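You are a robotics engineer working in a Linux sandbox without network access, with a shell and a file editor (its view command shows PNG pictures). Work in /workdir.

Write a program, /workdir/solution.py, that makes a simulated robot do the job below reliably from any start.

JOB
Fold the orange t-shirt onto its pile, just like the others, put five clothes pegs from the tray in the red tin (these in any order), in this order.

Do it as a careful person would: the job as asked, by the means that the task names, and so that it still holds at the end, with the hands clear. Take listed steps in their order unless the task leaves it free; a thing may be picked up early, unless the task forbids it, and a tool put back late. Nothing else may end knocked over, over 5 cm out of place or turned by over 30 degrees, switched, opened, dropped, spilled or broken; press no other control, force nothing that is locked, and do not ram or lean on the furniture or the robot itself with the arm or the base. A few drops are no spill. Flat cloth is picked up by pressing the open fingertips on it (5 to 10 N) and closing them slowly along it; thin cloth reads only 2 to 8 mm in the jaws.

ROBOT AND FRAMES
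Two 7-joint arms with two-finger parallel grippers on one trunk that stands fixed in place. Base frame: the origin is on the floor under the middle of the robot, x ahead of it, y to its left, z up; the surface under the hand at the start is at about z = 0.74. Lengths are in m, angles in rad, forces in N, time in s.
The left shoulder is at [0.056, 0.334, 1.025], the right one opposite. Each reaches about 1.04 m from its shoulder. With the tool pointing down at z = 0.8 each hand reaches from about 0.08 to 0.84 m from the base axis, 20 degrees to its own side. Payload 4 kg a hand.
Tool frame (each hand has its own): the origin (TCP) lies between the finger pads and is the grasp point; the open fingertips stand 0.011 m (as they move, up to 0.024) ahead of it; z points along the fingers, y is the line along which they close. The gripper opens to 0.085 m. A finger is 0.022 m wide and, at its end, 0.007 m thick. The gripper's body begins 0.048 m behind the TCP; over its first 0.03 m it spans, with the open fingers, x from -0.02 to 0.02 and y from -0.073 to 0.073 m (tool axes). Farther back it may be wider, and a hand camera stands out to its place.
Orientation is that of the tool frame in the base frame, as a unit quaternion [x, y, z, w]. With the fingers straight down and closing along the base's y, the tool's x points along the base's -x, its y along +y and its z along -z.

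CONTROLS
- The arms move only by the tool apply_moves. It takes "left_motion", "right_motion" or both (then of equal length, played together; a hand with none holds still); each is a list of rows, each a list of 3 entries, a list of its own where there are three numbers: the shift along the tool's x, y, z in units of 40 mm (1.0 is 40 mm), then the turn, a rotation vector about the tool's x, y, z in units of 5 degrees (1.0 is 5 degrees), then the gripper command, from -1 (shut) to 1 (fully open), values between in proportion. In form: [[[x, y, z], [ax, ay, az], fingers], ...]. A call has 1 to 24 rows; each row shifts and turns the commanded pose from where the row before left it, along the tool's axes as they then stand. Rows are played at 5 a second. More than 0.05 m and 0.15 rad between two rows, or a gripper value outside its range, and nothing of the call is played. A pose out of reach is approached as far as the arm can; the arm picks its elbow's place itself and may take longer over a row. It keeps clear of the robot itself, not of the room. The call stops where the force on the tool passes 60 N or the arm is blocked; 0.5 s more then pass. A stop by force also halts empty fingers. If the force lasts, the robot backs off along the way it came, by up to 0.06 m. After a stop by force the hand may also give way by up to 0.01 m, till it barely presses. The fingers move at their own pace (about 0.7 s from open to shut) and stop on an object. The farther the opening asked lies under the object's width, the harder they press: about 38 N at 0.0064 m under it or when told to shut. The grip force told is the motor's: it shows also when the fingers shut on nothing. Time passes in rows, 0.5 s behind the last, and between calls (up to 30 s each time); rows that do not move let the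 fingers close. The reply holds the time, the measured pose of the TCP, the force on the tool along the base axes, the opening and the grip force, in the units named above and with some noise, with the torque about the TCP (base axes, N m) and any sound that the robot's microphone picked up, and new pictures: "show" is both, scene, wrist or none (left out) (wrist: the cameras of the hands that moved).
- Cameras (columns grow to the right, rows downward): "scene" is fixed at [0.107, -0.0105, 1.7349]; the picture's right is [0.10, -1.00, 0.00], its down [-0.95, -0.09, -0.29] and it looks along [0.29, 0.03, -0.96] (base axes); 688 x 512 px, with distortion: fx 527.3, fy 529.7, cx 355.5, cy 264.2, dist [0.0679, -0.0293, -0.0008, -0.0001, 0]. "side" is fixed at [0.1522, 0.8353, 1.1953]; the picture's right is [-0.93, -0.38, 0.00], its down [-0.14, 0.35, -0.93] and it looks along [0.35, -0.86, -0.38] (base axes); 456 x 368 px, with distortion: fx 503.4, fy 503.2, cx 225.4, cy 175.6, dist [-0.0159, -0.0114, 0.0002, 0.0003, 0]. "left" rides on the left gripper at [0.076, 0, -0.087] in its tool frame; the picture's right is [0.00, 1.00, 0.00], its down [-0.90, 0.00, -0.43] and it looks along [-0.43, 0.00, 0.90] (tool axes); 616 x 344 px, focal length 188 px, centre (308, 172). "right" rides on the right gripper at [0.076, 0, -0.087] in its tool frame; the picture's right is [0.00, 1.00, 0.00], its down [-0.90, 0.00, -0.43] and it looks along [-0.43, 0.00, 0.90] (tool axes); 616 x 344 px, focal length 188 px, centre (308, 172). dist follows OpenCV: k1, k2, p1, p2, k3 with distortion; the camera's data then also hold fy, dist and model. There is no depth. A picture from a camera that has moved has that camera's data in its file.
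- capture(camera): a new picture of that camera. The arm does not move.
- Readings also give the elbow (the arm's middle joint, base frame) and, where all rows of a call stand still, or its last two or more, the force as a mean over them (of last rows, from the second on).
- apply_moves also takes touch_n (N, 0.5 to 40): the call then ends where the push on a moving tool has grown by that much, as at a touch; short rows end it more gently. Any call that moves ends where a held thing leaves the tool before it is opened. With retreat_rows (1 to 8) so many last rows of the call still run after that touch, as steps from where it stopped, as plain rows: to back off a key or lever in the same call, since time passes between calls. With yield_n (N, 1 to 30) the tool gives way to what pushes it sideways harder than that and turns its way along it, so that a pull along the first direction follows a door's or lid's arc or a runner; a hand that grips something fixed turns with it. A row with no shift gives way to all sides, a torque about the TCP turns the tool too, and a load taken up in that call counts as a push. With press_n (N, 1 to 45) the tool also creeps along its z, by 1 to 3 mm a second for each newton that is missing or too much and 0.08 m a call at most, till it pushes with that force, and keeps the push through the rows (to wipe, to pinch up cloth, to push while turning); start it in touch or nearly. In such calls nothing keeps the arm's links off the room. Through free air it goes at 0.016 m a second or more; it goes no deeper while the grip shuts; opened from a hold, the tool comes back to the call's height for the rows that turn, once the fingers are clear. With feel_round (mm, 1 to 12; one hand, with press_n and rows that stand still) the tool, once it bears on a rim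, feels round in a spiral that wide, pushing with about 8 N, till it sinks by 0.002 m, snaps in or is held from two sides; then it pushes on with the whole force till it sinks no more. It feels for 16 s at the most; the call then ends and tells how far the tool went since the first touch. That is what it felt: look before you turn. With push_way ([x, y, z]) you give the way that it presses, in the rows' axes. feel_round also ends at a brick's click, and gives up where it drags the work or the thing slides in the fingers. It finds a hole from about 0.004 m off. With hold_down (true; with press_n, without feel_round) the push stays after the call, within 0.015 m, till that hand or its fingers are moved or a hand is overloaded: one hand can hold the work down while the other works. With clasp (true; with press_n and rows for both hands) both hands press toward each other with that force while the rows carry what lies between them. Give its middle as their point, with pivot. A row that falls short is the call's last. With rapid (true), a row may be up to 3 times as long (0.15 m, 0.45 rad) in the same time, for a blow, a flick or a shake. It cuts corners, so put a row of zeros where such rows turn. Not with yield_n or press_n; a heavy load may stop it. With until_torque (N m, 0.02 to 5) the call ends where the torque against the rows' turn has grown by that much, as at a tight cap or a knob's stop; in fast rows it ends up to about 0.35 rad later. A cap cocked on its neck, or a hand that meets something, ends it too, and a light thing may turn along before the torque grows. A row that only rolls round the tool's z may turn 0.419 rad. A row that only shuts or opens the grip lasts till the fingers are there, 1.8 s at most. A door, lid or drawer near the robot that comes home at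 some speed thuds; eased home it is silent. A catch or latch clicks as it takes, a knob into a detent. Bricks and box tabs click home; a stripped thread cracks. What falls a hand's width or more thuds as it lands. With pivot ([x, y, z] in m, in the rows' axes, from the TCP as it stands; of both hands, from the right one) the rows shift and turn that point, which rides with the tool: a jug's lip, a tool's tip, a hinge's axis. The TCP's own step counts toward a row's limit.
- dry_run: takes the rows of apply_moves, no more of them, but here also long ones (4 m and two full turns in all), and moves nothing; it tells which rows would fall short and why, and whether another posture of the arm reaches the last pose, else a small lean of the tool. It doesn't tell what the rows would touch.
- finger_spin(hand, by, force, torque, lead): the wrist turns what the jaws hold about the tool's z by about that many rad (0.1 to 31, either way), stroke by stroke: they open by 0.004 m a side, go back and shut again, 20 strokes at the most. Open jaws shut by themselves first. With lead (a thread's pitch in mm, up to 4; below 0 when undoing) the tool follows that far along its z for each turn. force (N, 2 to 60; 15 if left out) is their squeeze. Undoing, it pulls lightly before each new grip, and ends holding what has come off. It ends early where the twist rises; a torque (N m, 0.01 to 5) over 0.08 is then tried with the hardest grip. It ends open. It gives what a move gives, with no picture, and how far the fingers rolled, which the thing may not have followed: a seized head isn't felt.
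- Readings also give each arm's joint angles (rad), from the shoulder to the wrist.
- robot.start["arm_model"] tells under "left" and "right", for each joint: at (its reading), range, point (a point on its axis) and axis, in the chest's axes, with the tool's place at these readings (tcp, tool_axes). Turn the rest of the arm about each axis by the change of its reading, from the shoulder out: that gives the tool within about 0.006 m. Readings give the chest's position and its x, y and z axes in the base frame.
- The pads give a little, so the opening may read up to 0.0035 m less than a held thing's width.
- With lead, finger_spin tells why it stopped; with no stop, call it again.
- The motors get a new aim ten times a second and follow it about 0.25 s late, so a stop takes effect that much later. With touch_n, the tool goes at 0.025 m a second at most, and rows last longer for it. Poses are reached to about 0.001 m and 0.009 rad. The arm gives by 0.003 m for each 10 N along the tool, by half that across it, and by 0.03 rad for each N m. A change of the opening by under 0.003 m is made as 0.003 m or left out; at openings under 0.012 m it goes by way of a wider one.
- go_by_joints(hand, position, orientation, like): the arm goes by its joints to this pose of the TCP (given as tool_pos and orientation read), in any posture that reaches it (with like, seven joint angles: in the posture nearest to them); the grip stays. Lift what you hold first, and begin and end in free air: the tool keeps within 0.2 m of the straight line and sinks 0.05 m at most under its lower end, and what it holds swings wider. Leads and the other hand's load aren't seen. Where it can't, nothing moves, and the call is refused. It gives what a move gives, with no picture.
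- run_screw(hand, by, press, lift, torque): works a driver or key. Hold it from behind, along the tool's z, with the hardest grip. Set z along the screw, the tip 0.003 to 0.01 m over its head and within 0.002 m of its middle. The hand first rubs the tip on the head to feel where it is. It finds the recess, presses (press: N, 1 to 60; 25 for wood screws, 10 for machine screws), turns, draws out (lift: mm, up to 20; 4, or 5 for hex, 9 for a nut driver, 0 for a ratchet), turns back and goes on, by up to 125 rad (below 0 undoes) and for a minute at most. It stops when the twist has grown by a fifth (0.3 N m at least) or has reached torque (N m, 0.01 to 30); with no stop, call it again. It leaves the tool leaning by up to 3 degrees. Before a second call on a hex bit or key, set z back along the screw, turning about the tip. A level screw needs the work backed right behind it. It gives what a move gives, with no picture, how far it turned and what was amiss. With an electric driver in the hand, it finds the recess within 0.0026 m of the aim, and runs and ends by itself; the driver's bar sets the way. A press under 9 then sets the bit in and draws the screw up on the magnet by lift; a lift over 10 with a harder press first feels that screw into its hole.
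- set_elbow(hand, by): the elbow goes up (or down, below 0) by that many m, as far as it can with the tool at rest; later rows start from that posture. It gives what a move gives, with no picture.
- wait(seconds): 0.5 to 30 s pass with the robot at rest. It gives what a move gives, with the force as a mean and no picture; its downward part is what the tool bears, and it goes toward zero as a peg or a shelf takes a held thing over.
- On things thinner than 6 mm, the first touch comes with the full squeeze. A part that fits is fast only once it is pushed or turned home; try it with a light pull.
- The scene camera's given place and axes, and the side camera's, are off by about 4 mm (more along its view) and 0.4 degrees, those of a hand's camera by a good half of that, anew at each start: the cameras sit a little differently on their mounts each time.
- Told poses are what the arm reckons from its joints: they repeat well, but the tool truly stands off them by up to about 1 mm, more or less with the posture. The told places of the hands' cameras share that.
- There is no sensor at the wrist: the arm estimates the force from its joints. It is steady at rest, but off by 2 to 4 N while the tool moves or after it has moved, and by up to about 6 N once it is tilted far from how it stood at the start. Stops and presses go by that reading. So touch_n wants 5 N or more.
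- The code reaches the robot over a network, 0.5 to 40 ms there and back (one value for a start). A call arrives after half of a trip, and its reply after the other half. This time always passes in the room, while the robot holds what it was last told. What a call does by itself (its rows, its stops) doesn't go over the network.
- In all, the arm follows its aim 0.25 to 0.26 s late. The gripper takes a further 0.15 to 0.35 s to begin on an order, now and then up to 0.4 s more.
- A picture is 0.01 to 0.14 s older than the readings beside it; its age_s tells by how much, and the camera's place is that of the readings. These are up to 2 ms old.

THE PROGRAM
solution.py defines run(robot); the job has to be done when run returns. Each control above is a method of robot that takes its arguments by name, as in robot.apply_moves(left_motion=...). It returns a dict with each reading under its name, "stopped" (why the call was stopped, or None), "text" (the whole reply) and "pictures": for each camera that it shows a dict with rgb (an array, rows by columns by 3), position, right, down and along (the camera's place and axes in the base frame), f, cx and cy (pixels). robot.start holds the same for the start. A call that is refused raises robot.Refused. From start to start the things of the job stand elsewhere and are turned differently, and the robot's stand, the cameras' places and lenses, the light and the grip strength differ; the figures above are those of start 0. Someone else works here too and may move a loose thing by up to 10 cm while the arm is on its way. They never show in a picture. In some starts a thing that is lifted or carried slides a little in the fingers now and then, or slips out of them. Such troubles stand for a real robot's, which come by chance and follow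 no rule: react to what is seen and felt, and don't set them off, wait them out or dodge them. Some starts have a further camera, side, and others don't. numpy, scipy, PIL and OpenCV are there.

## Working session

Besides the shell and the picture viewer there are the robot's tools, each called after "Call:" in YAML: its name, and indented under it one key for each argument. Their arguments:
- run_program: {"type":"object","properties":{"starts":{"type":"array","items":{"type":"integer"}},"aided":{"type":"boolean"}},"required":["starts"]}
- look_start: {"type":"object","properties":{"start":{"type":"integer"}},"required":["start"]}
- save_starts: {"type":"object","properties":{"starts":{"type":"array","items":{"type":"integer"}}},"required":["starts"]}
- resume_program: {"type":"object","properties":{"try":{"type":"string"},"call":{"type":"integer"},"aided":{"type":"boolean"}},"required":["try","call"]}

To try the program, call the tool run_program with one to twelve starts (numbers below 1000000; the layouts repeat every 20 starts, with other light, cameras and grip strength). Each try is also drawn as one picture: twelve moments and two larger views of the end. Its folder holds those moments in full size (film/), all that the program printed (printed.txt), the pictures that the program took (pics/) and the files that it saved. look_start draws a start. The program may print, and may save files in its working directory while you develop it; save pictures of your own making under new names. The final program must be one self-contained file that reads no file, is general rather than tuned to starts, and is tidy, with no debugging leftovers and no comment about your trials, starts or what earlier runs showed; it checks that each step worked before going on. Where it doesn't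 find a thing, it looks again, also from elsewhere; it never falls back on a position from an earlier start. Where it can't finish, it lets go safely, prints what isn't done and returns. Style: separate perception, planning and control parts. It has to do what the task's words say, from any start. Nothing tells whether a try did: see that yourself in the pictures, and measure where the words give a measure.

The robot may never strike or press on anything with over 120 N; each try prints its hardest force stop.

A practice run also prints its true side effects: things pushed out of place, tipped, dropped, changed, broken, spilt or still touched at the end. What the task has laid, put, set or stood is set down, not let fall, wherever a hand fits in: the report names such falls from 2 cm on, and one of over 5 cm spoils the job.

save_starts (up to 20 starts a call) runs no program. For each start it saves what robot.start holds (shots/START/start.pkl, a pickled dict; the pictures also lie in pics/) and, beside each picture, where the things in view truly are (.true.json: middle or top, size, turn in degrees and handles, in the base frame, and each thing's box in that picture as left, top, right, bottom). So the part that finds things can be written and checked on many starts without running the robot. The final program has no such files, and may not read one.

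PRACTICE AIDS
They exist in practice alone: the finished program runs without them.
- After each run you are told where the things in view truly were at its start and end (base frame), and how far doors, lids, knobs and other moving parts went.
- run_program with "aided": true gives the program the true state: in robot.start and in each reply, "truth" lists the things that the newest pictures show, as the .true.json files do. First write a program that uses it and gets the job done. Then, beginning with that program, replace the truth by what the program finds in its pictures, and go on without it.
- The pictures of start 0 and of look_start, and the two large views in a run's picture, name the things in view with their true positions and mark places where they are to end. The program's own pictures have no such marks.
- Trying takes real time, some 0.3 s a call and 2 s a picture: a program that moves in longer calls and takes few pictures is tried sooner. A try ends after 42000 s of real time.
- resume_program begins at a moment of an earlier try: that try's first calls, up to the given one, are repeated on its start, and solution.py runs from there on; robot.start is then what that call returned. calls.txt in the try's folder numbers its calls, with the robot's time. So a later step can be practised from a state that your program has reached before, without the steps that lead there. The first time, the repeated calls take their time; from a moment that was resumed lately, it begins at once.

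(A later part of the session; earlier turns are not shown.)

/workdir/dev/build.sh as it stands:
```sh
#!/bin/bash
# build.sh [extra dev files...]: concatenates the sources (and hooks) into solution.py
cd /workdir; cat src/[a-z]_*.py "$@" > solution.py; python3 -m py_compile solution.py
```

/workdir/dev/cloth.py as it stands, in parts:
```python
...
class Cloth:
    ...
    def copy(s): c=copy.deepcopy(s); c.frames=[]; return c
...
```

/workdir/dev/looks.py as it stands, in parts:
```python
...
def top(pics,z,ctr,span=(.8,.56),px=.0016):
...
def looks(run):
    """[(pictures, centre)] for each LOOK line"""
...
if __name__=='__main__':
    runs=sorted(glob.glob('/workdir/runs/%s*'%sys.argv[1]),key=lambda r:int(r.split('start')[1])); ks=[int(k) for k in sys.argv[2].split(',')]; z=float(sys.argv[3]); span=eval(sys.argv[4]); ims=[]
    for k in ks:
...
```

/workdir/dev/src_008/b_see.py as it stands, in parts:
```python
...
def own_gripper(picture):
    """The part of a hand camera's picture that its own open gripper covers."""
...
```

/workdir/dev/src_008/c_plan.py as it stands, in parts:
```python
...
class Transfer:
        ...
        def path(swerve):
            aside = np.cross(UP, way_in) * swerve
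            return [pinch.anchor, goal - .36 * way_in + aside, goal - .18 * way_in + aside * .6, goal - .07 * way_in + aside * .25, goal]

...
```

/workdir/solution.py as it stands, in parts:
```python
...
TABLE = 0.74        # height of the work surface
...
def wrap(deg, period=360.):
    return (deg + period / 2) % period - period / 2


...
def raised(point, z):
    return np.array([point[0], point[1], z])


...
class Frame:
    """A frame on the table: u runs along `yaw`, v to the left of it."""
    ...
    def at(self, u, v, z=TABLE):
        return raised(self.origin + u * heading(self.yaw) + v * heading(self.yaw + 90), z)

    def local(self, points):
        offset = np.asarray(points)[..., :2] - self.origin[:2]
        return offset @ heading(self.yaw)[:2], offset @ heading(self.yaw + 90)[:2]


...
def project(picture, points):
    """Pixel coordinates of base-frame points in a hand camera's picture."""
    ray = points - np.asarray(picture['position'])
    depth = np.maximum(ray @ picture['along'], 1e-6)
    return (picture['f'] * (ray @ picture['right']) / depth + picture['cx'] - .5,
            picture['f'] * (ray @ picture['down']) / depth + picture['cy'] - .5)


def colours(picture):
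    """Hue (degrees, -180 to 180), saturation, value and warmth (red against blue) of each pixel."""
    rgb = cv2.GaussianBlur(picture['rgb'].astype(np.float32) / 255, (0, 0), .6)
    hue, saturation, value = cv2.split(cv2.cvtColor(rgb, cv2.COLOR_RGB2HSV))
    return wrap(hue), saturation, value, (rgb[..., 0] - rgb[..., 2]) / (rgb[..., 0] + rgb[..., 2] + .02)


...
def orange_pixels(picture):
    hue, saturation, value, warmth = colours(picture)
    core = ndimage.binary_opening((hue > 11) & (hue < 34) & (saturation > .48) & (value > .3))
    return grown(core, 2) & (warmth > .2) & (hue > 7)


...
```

View /tmp/a.jpg

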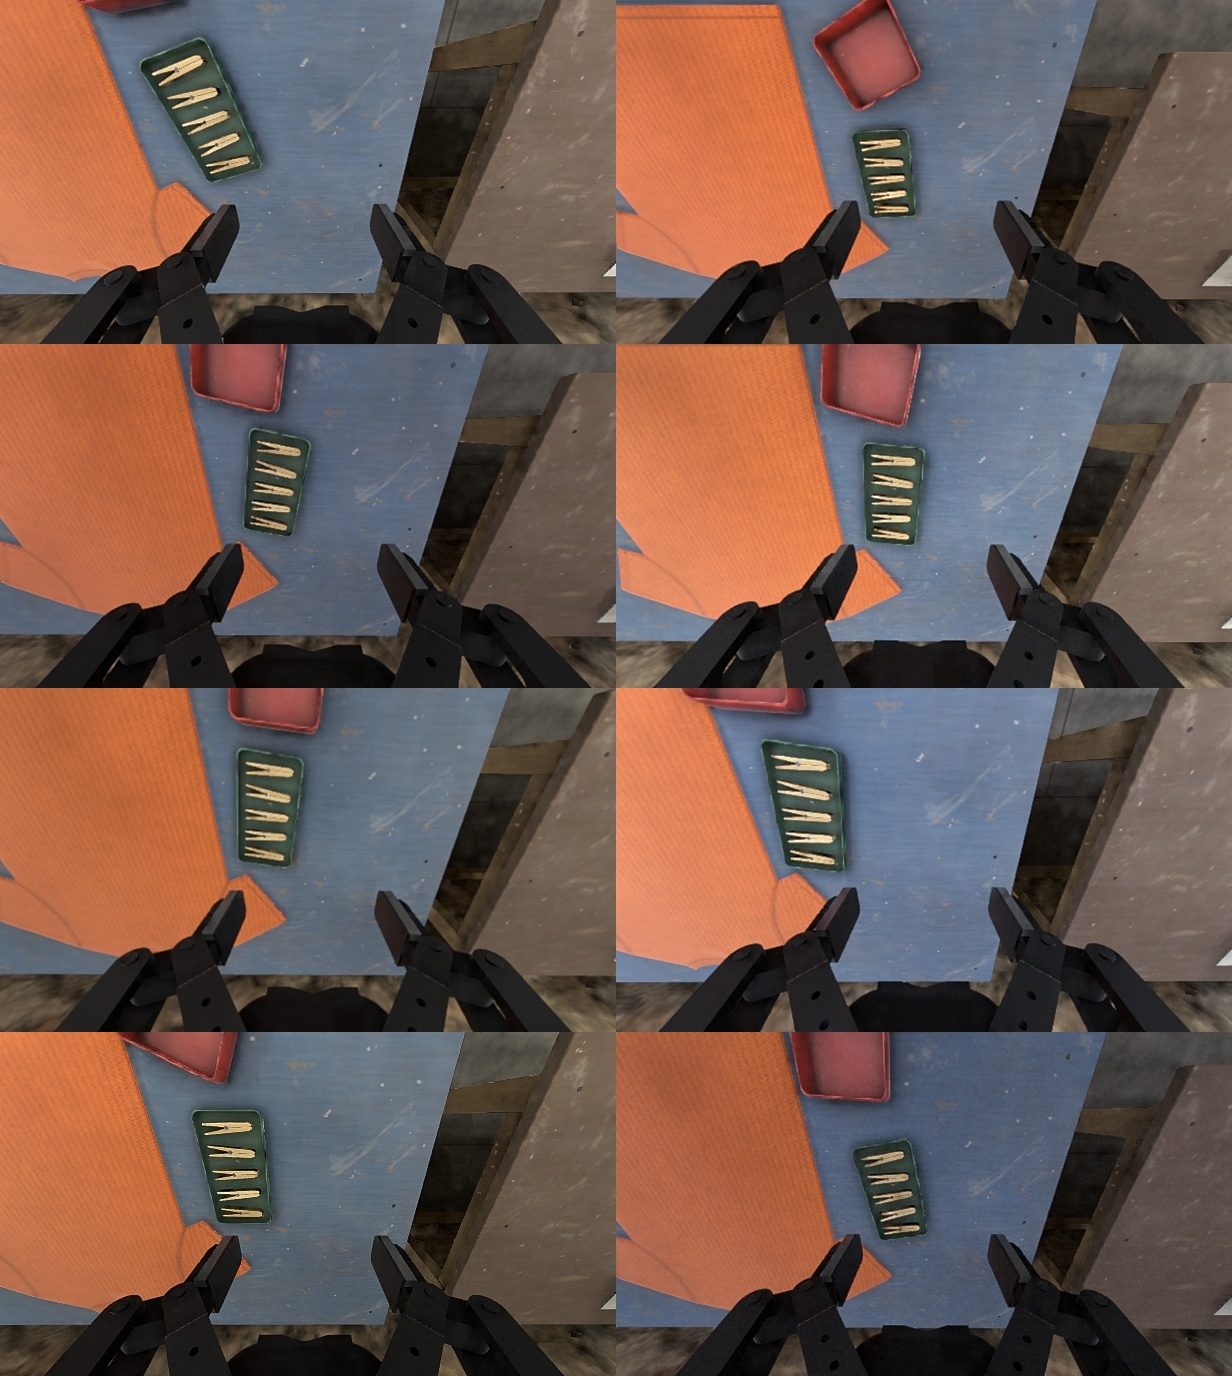

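```bash
cd /workdir && cat > dev/h1.py <<'E'
import sys,os; sys.path.insert(0,'/workdir'); sys.path.insert(0,'/workdir/dev'); os.chdir('/tmp')
from solution import *
import pickle,json,glob
for n in range(20):
    p=pickle.load(open(f'/workdir/shots/{n}/start.pkl','rb'))['pictures']['left']
    T=json.load(open(glob.glob(f'/workdir/shots/{n}/pics/*left.true.json')[0]))['things']
    H,S_,V,W=colours(p); o={}
    for t in T:
        if t['name'] in('clothes peg','red tin'):
            f=Frame(np.array(t['centre']),t['yaw'])
            P=np.array([f.at(u,v,.76) for u in np.linspace(-.03,-.01,5) for v in(-.003,.003)]) if 'peg' in t['name'] else np.array([f.at(u,v,.745) for u in np.linspace(-.055,.055,7) for v in np.linspace(-.05,.05,7)])
            c,r=project(p,P); k=(c>0)&(c<615)&(r>0)&(r<343); c,r=c[k].round().astype(int),r[k].round().astype(int)
            o.setdefault(t['name'],[]).extend(np.c_[H[r,c],S_[r,c],V[r,c]])
    s=''
    for k,v in o.items():
        if len(v): q=np.percentile(v,[10,50,90],axis=0); s+=' | %s H %3.0f %3.0f %3.0f S %.2f %.2f %.2f V %.2f %.2f %.2f'%(k[:3],*q[:,0],*q[:,1],*q[:,2])
    m=orange_pixels(p); print(n,s,'| or H%.0f S%.2f'%(np.percentile(H[m],95),np.percentile(S_[m],5)),'| V %.2f'%np.median(V[(H<-120)&(H>-160)]))
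E
python3 dev/h1.py
```

```text
0  | clo H  37  38  39 S 0.33 0.36 0.39 V 0.81 0.86 0.90 | red H  -1   0   1 S 0.59 0.60 0.62 V 0.35 0.38 0.41 | or H20 S0.56 | V 0.53
1  | clo H  35  36  38 S 0.32 0.37 0.39 V 0.85 0.88 0.97 | red H   2   3   3 S 0.46 0.48 0.51 V 0.40 0.59 0.70 | or H19 S0.58 | V 0.51
2  | clo H  35  36  42 S 0.26 0.31 0.37 V 0.86 0.92 0.98 | red H  -2  -0   2 S 0.42 0.45 0.53 V 0.36 0.64 0.75 | or H20 S0.56 | V 0.59
3  | clo H  36  38  41 S 0.28 0.32 0.34 V 0.78 0.84 0.89 | red H  -1   0   1 S 0.44 0.47 0.52 V 0.43 0.60 0.70 | or H20 S0.54 | V 0.54
4  | clo H  35  36  37 S 0.31 0.35 0.39 V 0.70 0.74 0.83 | red H   1   2   2 S 0.46 0.49 0.53 V 0.42 0.57 0.66 | or H19 S0.58 | V 0.46
5  | clo H  34  37  39 S 0.31 0.36 0.39 V 0.90 0.95 0.99 | red H   2   3   4 S 0.50 0.54 0.57 V 0.56 0.71 0.79 | or H20 S0.57 | V 0.58
6  | clo H  25  56  59 S 0.12 0.25 0.33 V 0.21 0.99 1.00 | red H   3   4   5 S 0.48 0.50 0.63 V 0.60 0.76 0.91 | or H28 S0.49 | V 0.70
7  | clo H  37  38  42 S 0.29 0.32 0.36 V 0.83 0.88 0.94 | red H   0   1   2 S 0.42 0.45 0.48 V 0.45 0.61 0.71 | or H21 S0.56 | V 0.59
8  | clo H  38  42  54 S 0.26 0.37 0.40 V 0.95 0.99 1.00 | red H   2   5   5 S 0.53 0.56 0.65 V 0.45 0.57 0.72 | or H22 S0.56 | V 0.60
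9  | clo H  38  39  39 S 0.34 0.38 0.40 V 0.76 0.82 0.86 | red H   4   4   5 S 0.47 0.52 0.56 V 0.41 0.54 0.64 | or H21 S0.60 | V 0.48
10  | clo H  36  37  39 S 0.32 0.34 0.38 V 0.76 0.82 0.86 | red H   1   3   4 S 0.45 0.47 0.53 V 0.43 0.60 0.69 | or H20 S0.59 | V 0.49
11  | clo H  37  37  38 S 0.31 0.35 0.37 V 0.83 0.88 0.95 | red H   2   3   4 S 0.47 0.52 0.60 V 0.44 0.64 0.71 | or H20 S0.56 | V 0.53
12  | clo H  32  36  43 S 0.33 0.40 0.45 V 0.92 0.98 0.99 | red H   2   5   6 S 0.56 0.59 0.67 V 0.53 0.65 0.83 | or H29 S0.49 | V 0.59
13  | clo H  36  37  40 S 0.26 0.30 0.32 V 0.84 0.91 0.95 | red H  -4   0   1 S 0.46 0.50 0.56 V 0.42 0.69 0.79 | or H19 S0.51 | V 0.59
14  | clo H  39  40  45 S 0.26 0.31 0.34 V 0.80 0.84 0.88 | red H   0   1   2 S 0.43 0.45 0.48 V 0.38 0.54 0.68 | or H21 S0.54 | V 0.53
15  | clo H  39  39  41 S 0.31 0.39 0.47 V 0.61 0.74 0.84 | red H   3   5   6 S 0.49 0.51 0.65 V 0.45 0.52 0.64 | or H21 S0.60 | V 0.47
16  | clo H  35  36  37 S 0.27 0.32 0.36 V 0.57 0.66 0.71 | red H  -3  -2  -1 S 0.44 0.47 0.52 V 0.32 0.50 0.59 | or H19 S0.55 | V 0.45
17  | clo H  31  33  36 S 0.38 0.43 0.46 V 0.88 0.92 0.95 | red H   5   6   6 S 0.57 0.61 0.66 V 0.53 0.67 0.78 | or H27 S0.51 | V 0.51
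18  | clo H  40  42  44 S 0.22 0.26 0.30 V 0.62 0.70 0.77 | red H  -6  -4  -2 S 0.38 0.41 0.46 V 0.32 0.46 0.57 | or H20 S0.50 | V 0.48
19  | clo H  34  36  38 S 0.30 0.34 0.38 V 0.83 0.90 0.95 | red H   2   3   4 S 0.45 0.48 0.53 V 0.45 0.63 0.73 | or H19 S0.59 | V 0.51
```

```bash
cd /workdir && cp -r src dev/src_009 && cat >> src/b_see.py <<'E'


@dataclass(frozen=True)
class Kind:
    """A kind of box-shaped thing: its size and the height of its top."""
    length: float
    width: float
    top: float


PEG = Kind(.078, .014, TABLE + .019)
TIN = Kind(.13, .12, TABLE + .045)


def peg_evidence(picture):
    """+1 where a picture shows bare wood, 0 where the gripper hides the table, else -1."""
    hue, saturation, value, _ = colours(picture)
    gripper = own_gripper(picture)
    wood = (hue > 28) & (hue < 66) & (saturation > .13) & (saturation < .52) & (value > 1.1 * np.median(value[~gripper]))
    return np.where(wood, 1., np.where(gripper, 0., -1.))


def tin_evidence(picture):
    """+1 where a picture shows red, 0 where fingers or pegs may hide it, else -1."""
    hue, saturation, value, _ = colours(picture)
    red = (hue > -16) & (hue < 10) & (saturation > .3) & (value > .15)
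    covered = (value < .18) | (saturation < .12) | (peg_evidence(picture) > 0)
    return np.where(red, 1., np.where(covered, 0., -1.))


def find_boxes(picture, evidence, kind, middle, reach, least):
    """Frames of the things of a kind within reach of a point, best first.

    A thing scores 1 where the evidence is for it all along the inside of its border, and against it outside.
    """
    step, band = max(.001, reach / 150), .006
    offsets = np.arange(-reach - kind.length / 2, reach + kind.length / 2, step)
    grid = np.stack(np.broadcast_arrays(middle[0] + offsets[:, None], middle[1] + offsets[None, :], kind.top), axis=-1)
    plan = cv2.remap(evidence.astype(np.float32), *(a.astype(np.float32) for a in project(picture, grid)), cv2.INTER_LINEAR)
    cells = step * np.arange(-int(.8 * kind.length / step), int(.8 * kind.length / step) + 1)
    cells = np.stack(np.meshgrid(cells, cells, indexing='ij'), axis=-1)
    score, yaw = np.full(plan.shape, -1.), np.zeros(plan.shape)
    for angle in np.arange(-90, 90, 3):
        u, v = Frame(np.zeros(3), angle).local(cells)
        outside = np.maximum(np.abs(u) - kind.length / 2, np.abs(v) - kind.width / 2) / band
        weights = -np.sin(np.pi * np.clip(outside / 1.5, -1, 1))
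        weights /= 2 * np.where(weights > 0, weights[weights > 0].sum(), -weights[weights < 0].sum())
        match = cv2.filter2D(plan, -1, weights.astype(np.float32), borderType=cv2.BORDER_CONSTANT)
        yaw[match > score], score = angle, np.maximum(score, match)
    found = []
    while score.max() > least:
        cell = np.unravel_index(score.argmax(), score.shape)
        found.append(Frame(raised(grid[cell], TABLE), yaw[cell]))
        u, v = found[-1].local(grid)
        alike = np.abs(wrap(yaw - found[-1].yaw, 180)) < 40
        score[(np.abs(u) < np.where(alike, .8 * kind.length, kind.width)) & (np.abs(v) < kind.width)] = -1
    return found
E
dev/build.sh; cat > dev/h2.py <<'E'
import sys,os; sys.path.insert(0,'/workdir'); sys.path.insert(0,'/workdir/dev'); os.chdir('/tmp')
from solution import *
import pickle,json,glob,time
for n in range(20):
    p=pickle.load(open(f'/workdir/shots/{n}/start.pkl','rb'))['pictures']['left']
    T=json.load(open(glob.glob(f'/workdir/shots/{n}/pics/*left.true.json')[0]))['things']; t0=time.time(); s=''
    for name,ev,kind in(('clothes peg',peg_evidence,PEG),('red tin',tin_evidence,TIN)):
        F=find_boxes(p,ev(p),kind,(.5,.2),.35,.4); G=[t for t in T if t['name']==name]; s+=' | %d/%d'%(len(F),len(G))
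        for f in F:
            t=min(G,key=lambda t:np.linalg.norm(f.origin[:2]-t['centre'][:2]),default=None)
            if t: s+=' (%.0f %.0f %.0f)'%(*(1e3*(f.origin[:2]-t['centre'][:2])),wrap(f.yaw-t['yaw'],180))
    print(n,s,'%.1fs'%(time.time()-t0))
E
python3 dev/h2.py
```

```text
0  | 5/5 (2 -3 2) (1 -3 -1) (-0 -4 1) (1 -3 2) (1 -1 1) | 0/1 0.6s
1  | 5/5 (1 4 0) (-0 6 1) (0 4 1) (-1 4 -2) (-2 4 0) | 1/1 (0 2 0) 0.6s
2  | 5/5 (2 3 -2) (2 3 -2) (3 13 3) (2 3 0) (4 3 1) | 1/1 (3 1 -1) 0.6s
3  | 5/5 (0 4 -3) (-1 3 0) (-0 2 0) (-1 4 -1) (2 4 -1) | 1/1 (-1 1 -1) 0.6s
4  | 5/5 (0 4 1) (-0 5 1) (2 12 0) (-2 5 0) (-1 4 1) | 1/1 (-1 3 0) 0.6s
5  | 5/5 (1 1 -1) (0 3 1) (1 3 1) (0 5 2) (1 2 -1) | 0/1 0.6s
6  | 3/5 (1 3 0) (1 2 1) (0 3 1) | 1/1 (1 4 -3) 0.6s
7  | 5/5 (2 2 3) (3 4 1) (3 3 1) (3 3 4) (4 1 3) | 1/1 (3 2 0) 0.6s
8  | 5/5 (0 1 -1) (-1 1 2) (1 3 -1) (-0 0 1) (1 12 1) | 0/1 0.6s
9  | 5/5 (2 5 1) (2 6 1) (0 3 -2) (2 7 0) (2 7 0) | 0/1 0.6s
10  | 5/5 (-1 3 -1) (-1 5 -1) (-1 2 -1) (-1 2 -2) (-1 1 1) | 1/1 (-2 1 1) 0.6s
11  | 5/5 (0 5 -1) (0 7 2) (0 6 1) (2 8 1) (-0 4 -1) | 1/1 (6 5 -1) 0.6s
12  | 5/5 (-1 0 1) (-4 0 0) (1 -3 0) (-1 -1 1) (-1 -0 1) | 0/1 0.6s
13  | 5/5 (2 3 3) (2 4 5) (1 4 0) (2 2 6) (1 4 2) | 0/1 0.6s
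14  | 5/5 (-0 3 0) (-0 3 -1) (-1 3 0) (-1 2 0) (-1 3 -1) | 1/1 (1 1 1) 0.6s
15  | 5/5 (2 2 -2) (5 -0 4) (0 -0 -3) (4 -0 1) (4 2 -3) | 0/1 0.6s
16  | 5/5 (2 4 1) (2 7 0) (2 6 -2) (3 4 3) (2 6 1) | 1/1 (5 4 0) 0.6s
17  | 5/5 (-1 -1 1) (-1 -1 1) (-1 -2 0) (-2 -2 -2) (0 -0 3) | 0/1 0.6s
18  | 5/5 (-1 4 1) (-1 4 -2) (-1 4 -2) (-3 2 -3) (-2 4 3) | 1/1 (-1 3 -1) 0.6s
19  | 5/5 (-0 3 -1) (0 7 -1) (0 2 0) (0 4 0) (1 15 -3) | 1/1 (-0 1 -1) 0.6s
```

```bash
cd /workdir && cat > dev/fin.py <<'E'
# fin.py RUNPREFIX [px]: last cloth look, in the pile's true frame, with the pile's outline drawn in
import sys,os; sys.path.insert(0,'/workdir/dev')
from looks import *
import json
PILE=json.load(open('/workdir/dev/piles.json'))
px=float(sys.argv[2]) if len(sys.argv)>2 else .001; ims=[]
for run in sorted(glob.glob('/workdir/runs/%s*'%sys.argv[1]),key=lambda r:int(r.split('start')[1])):
    L=looks(run); fs,ctr=L[-1]; n=run.split('start')[1]; x,y,a=PILE.get(str(int(n)%20),(*L[0][1],0))
    if np.hypot(ctr[0]-x,ctr[1]-y)>.15: continue
    im=top([q for f in fs for q in pickle.load(open(f,'rb')).values()],.792,(x,y),(.6,.6),px); c=im.shape[0]/2
    im=cv2.warpAffine(im,cv2.getRotationMatrix2D((c,c),-a,1),im.shape[:2]); h,w=int(.23/px),int(.19/px); im=im[int(c)-h:int(c)+h,int(c)-w:int(c)+w].copy()
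    for d,col in((0,(0,255,0)),(.025,(255,255,255))): cv2.rectangle(im,(int(w-(.143+d)/px),int(h-(.186+d)/px)),(int(w+(.143+d)/px),int(h+(.186+d)/px)),col,1)
    cv2.putText(im,n,(5,14),0,.5,(0,255,255)); ims.append(im)
n=min(len(ims),max(1,1600//ims[0].shape[1])); ims+=[ims[0]*0]*(-len(ims)%n)
cv2.imwrite('/tmp/a.jpg',np.vstack([np.hstack(ims[i:i+n]) for i in range(0,len(ims),n)]))
E
echo '{"0":[0.473,-0.662,3],"3":[0.536,-0.751,5],"6":[0.561,-0.604,15],"8":[0.446,-0.543,3],"10":[0.413,-0.602,1],"14":[0.548,-0.688,10],"17":[0.503,-0.753,7],"18":[0.507,-0.592,1],"19":[0.52,-0.666,-1]}' > dev/piles.json; python3 dev/fin.py 009 .0008
```

```text
(no output)
```

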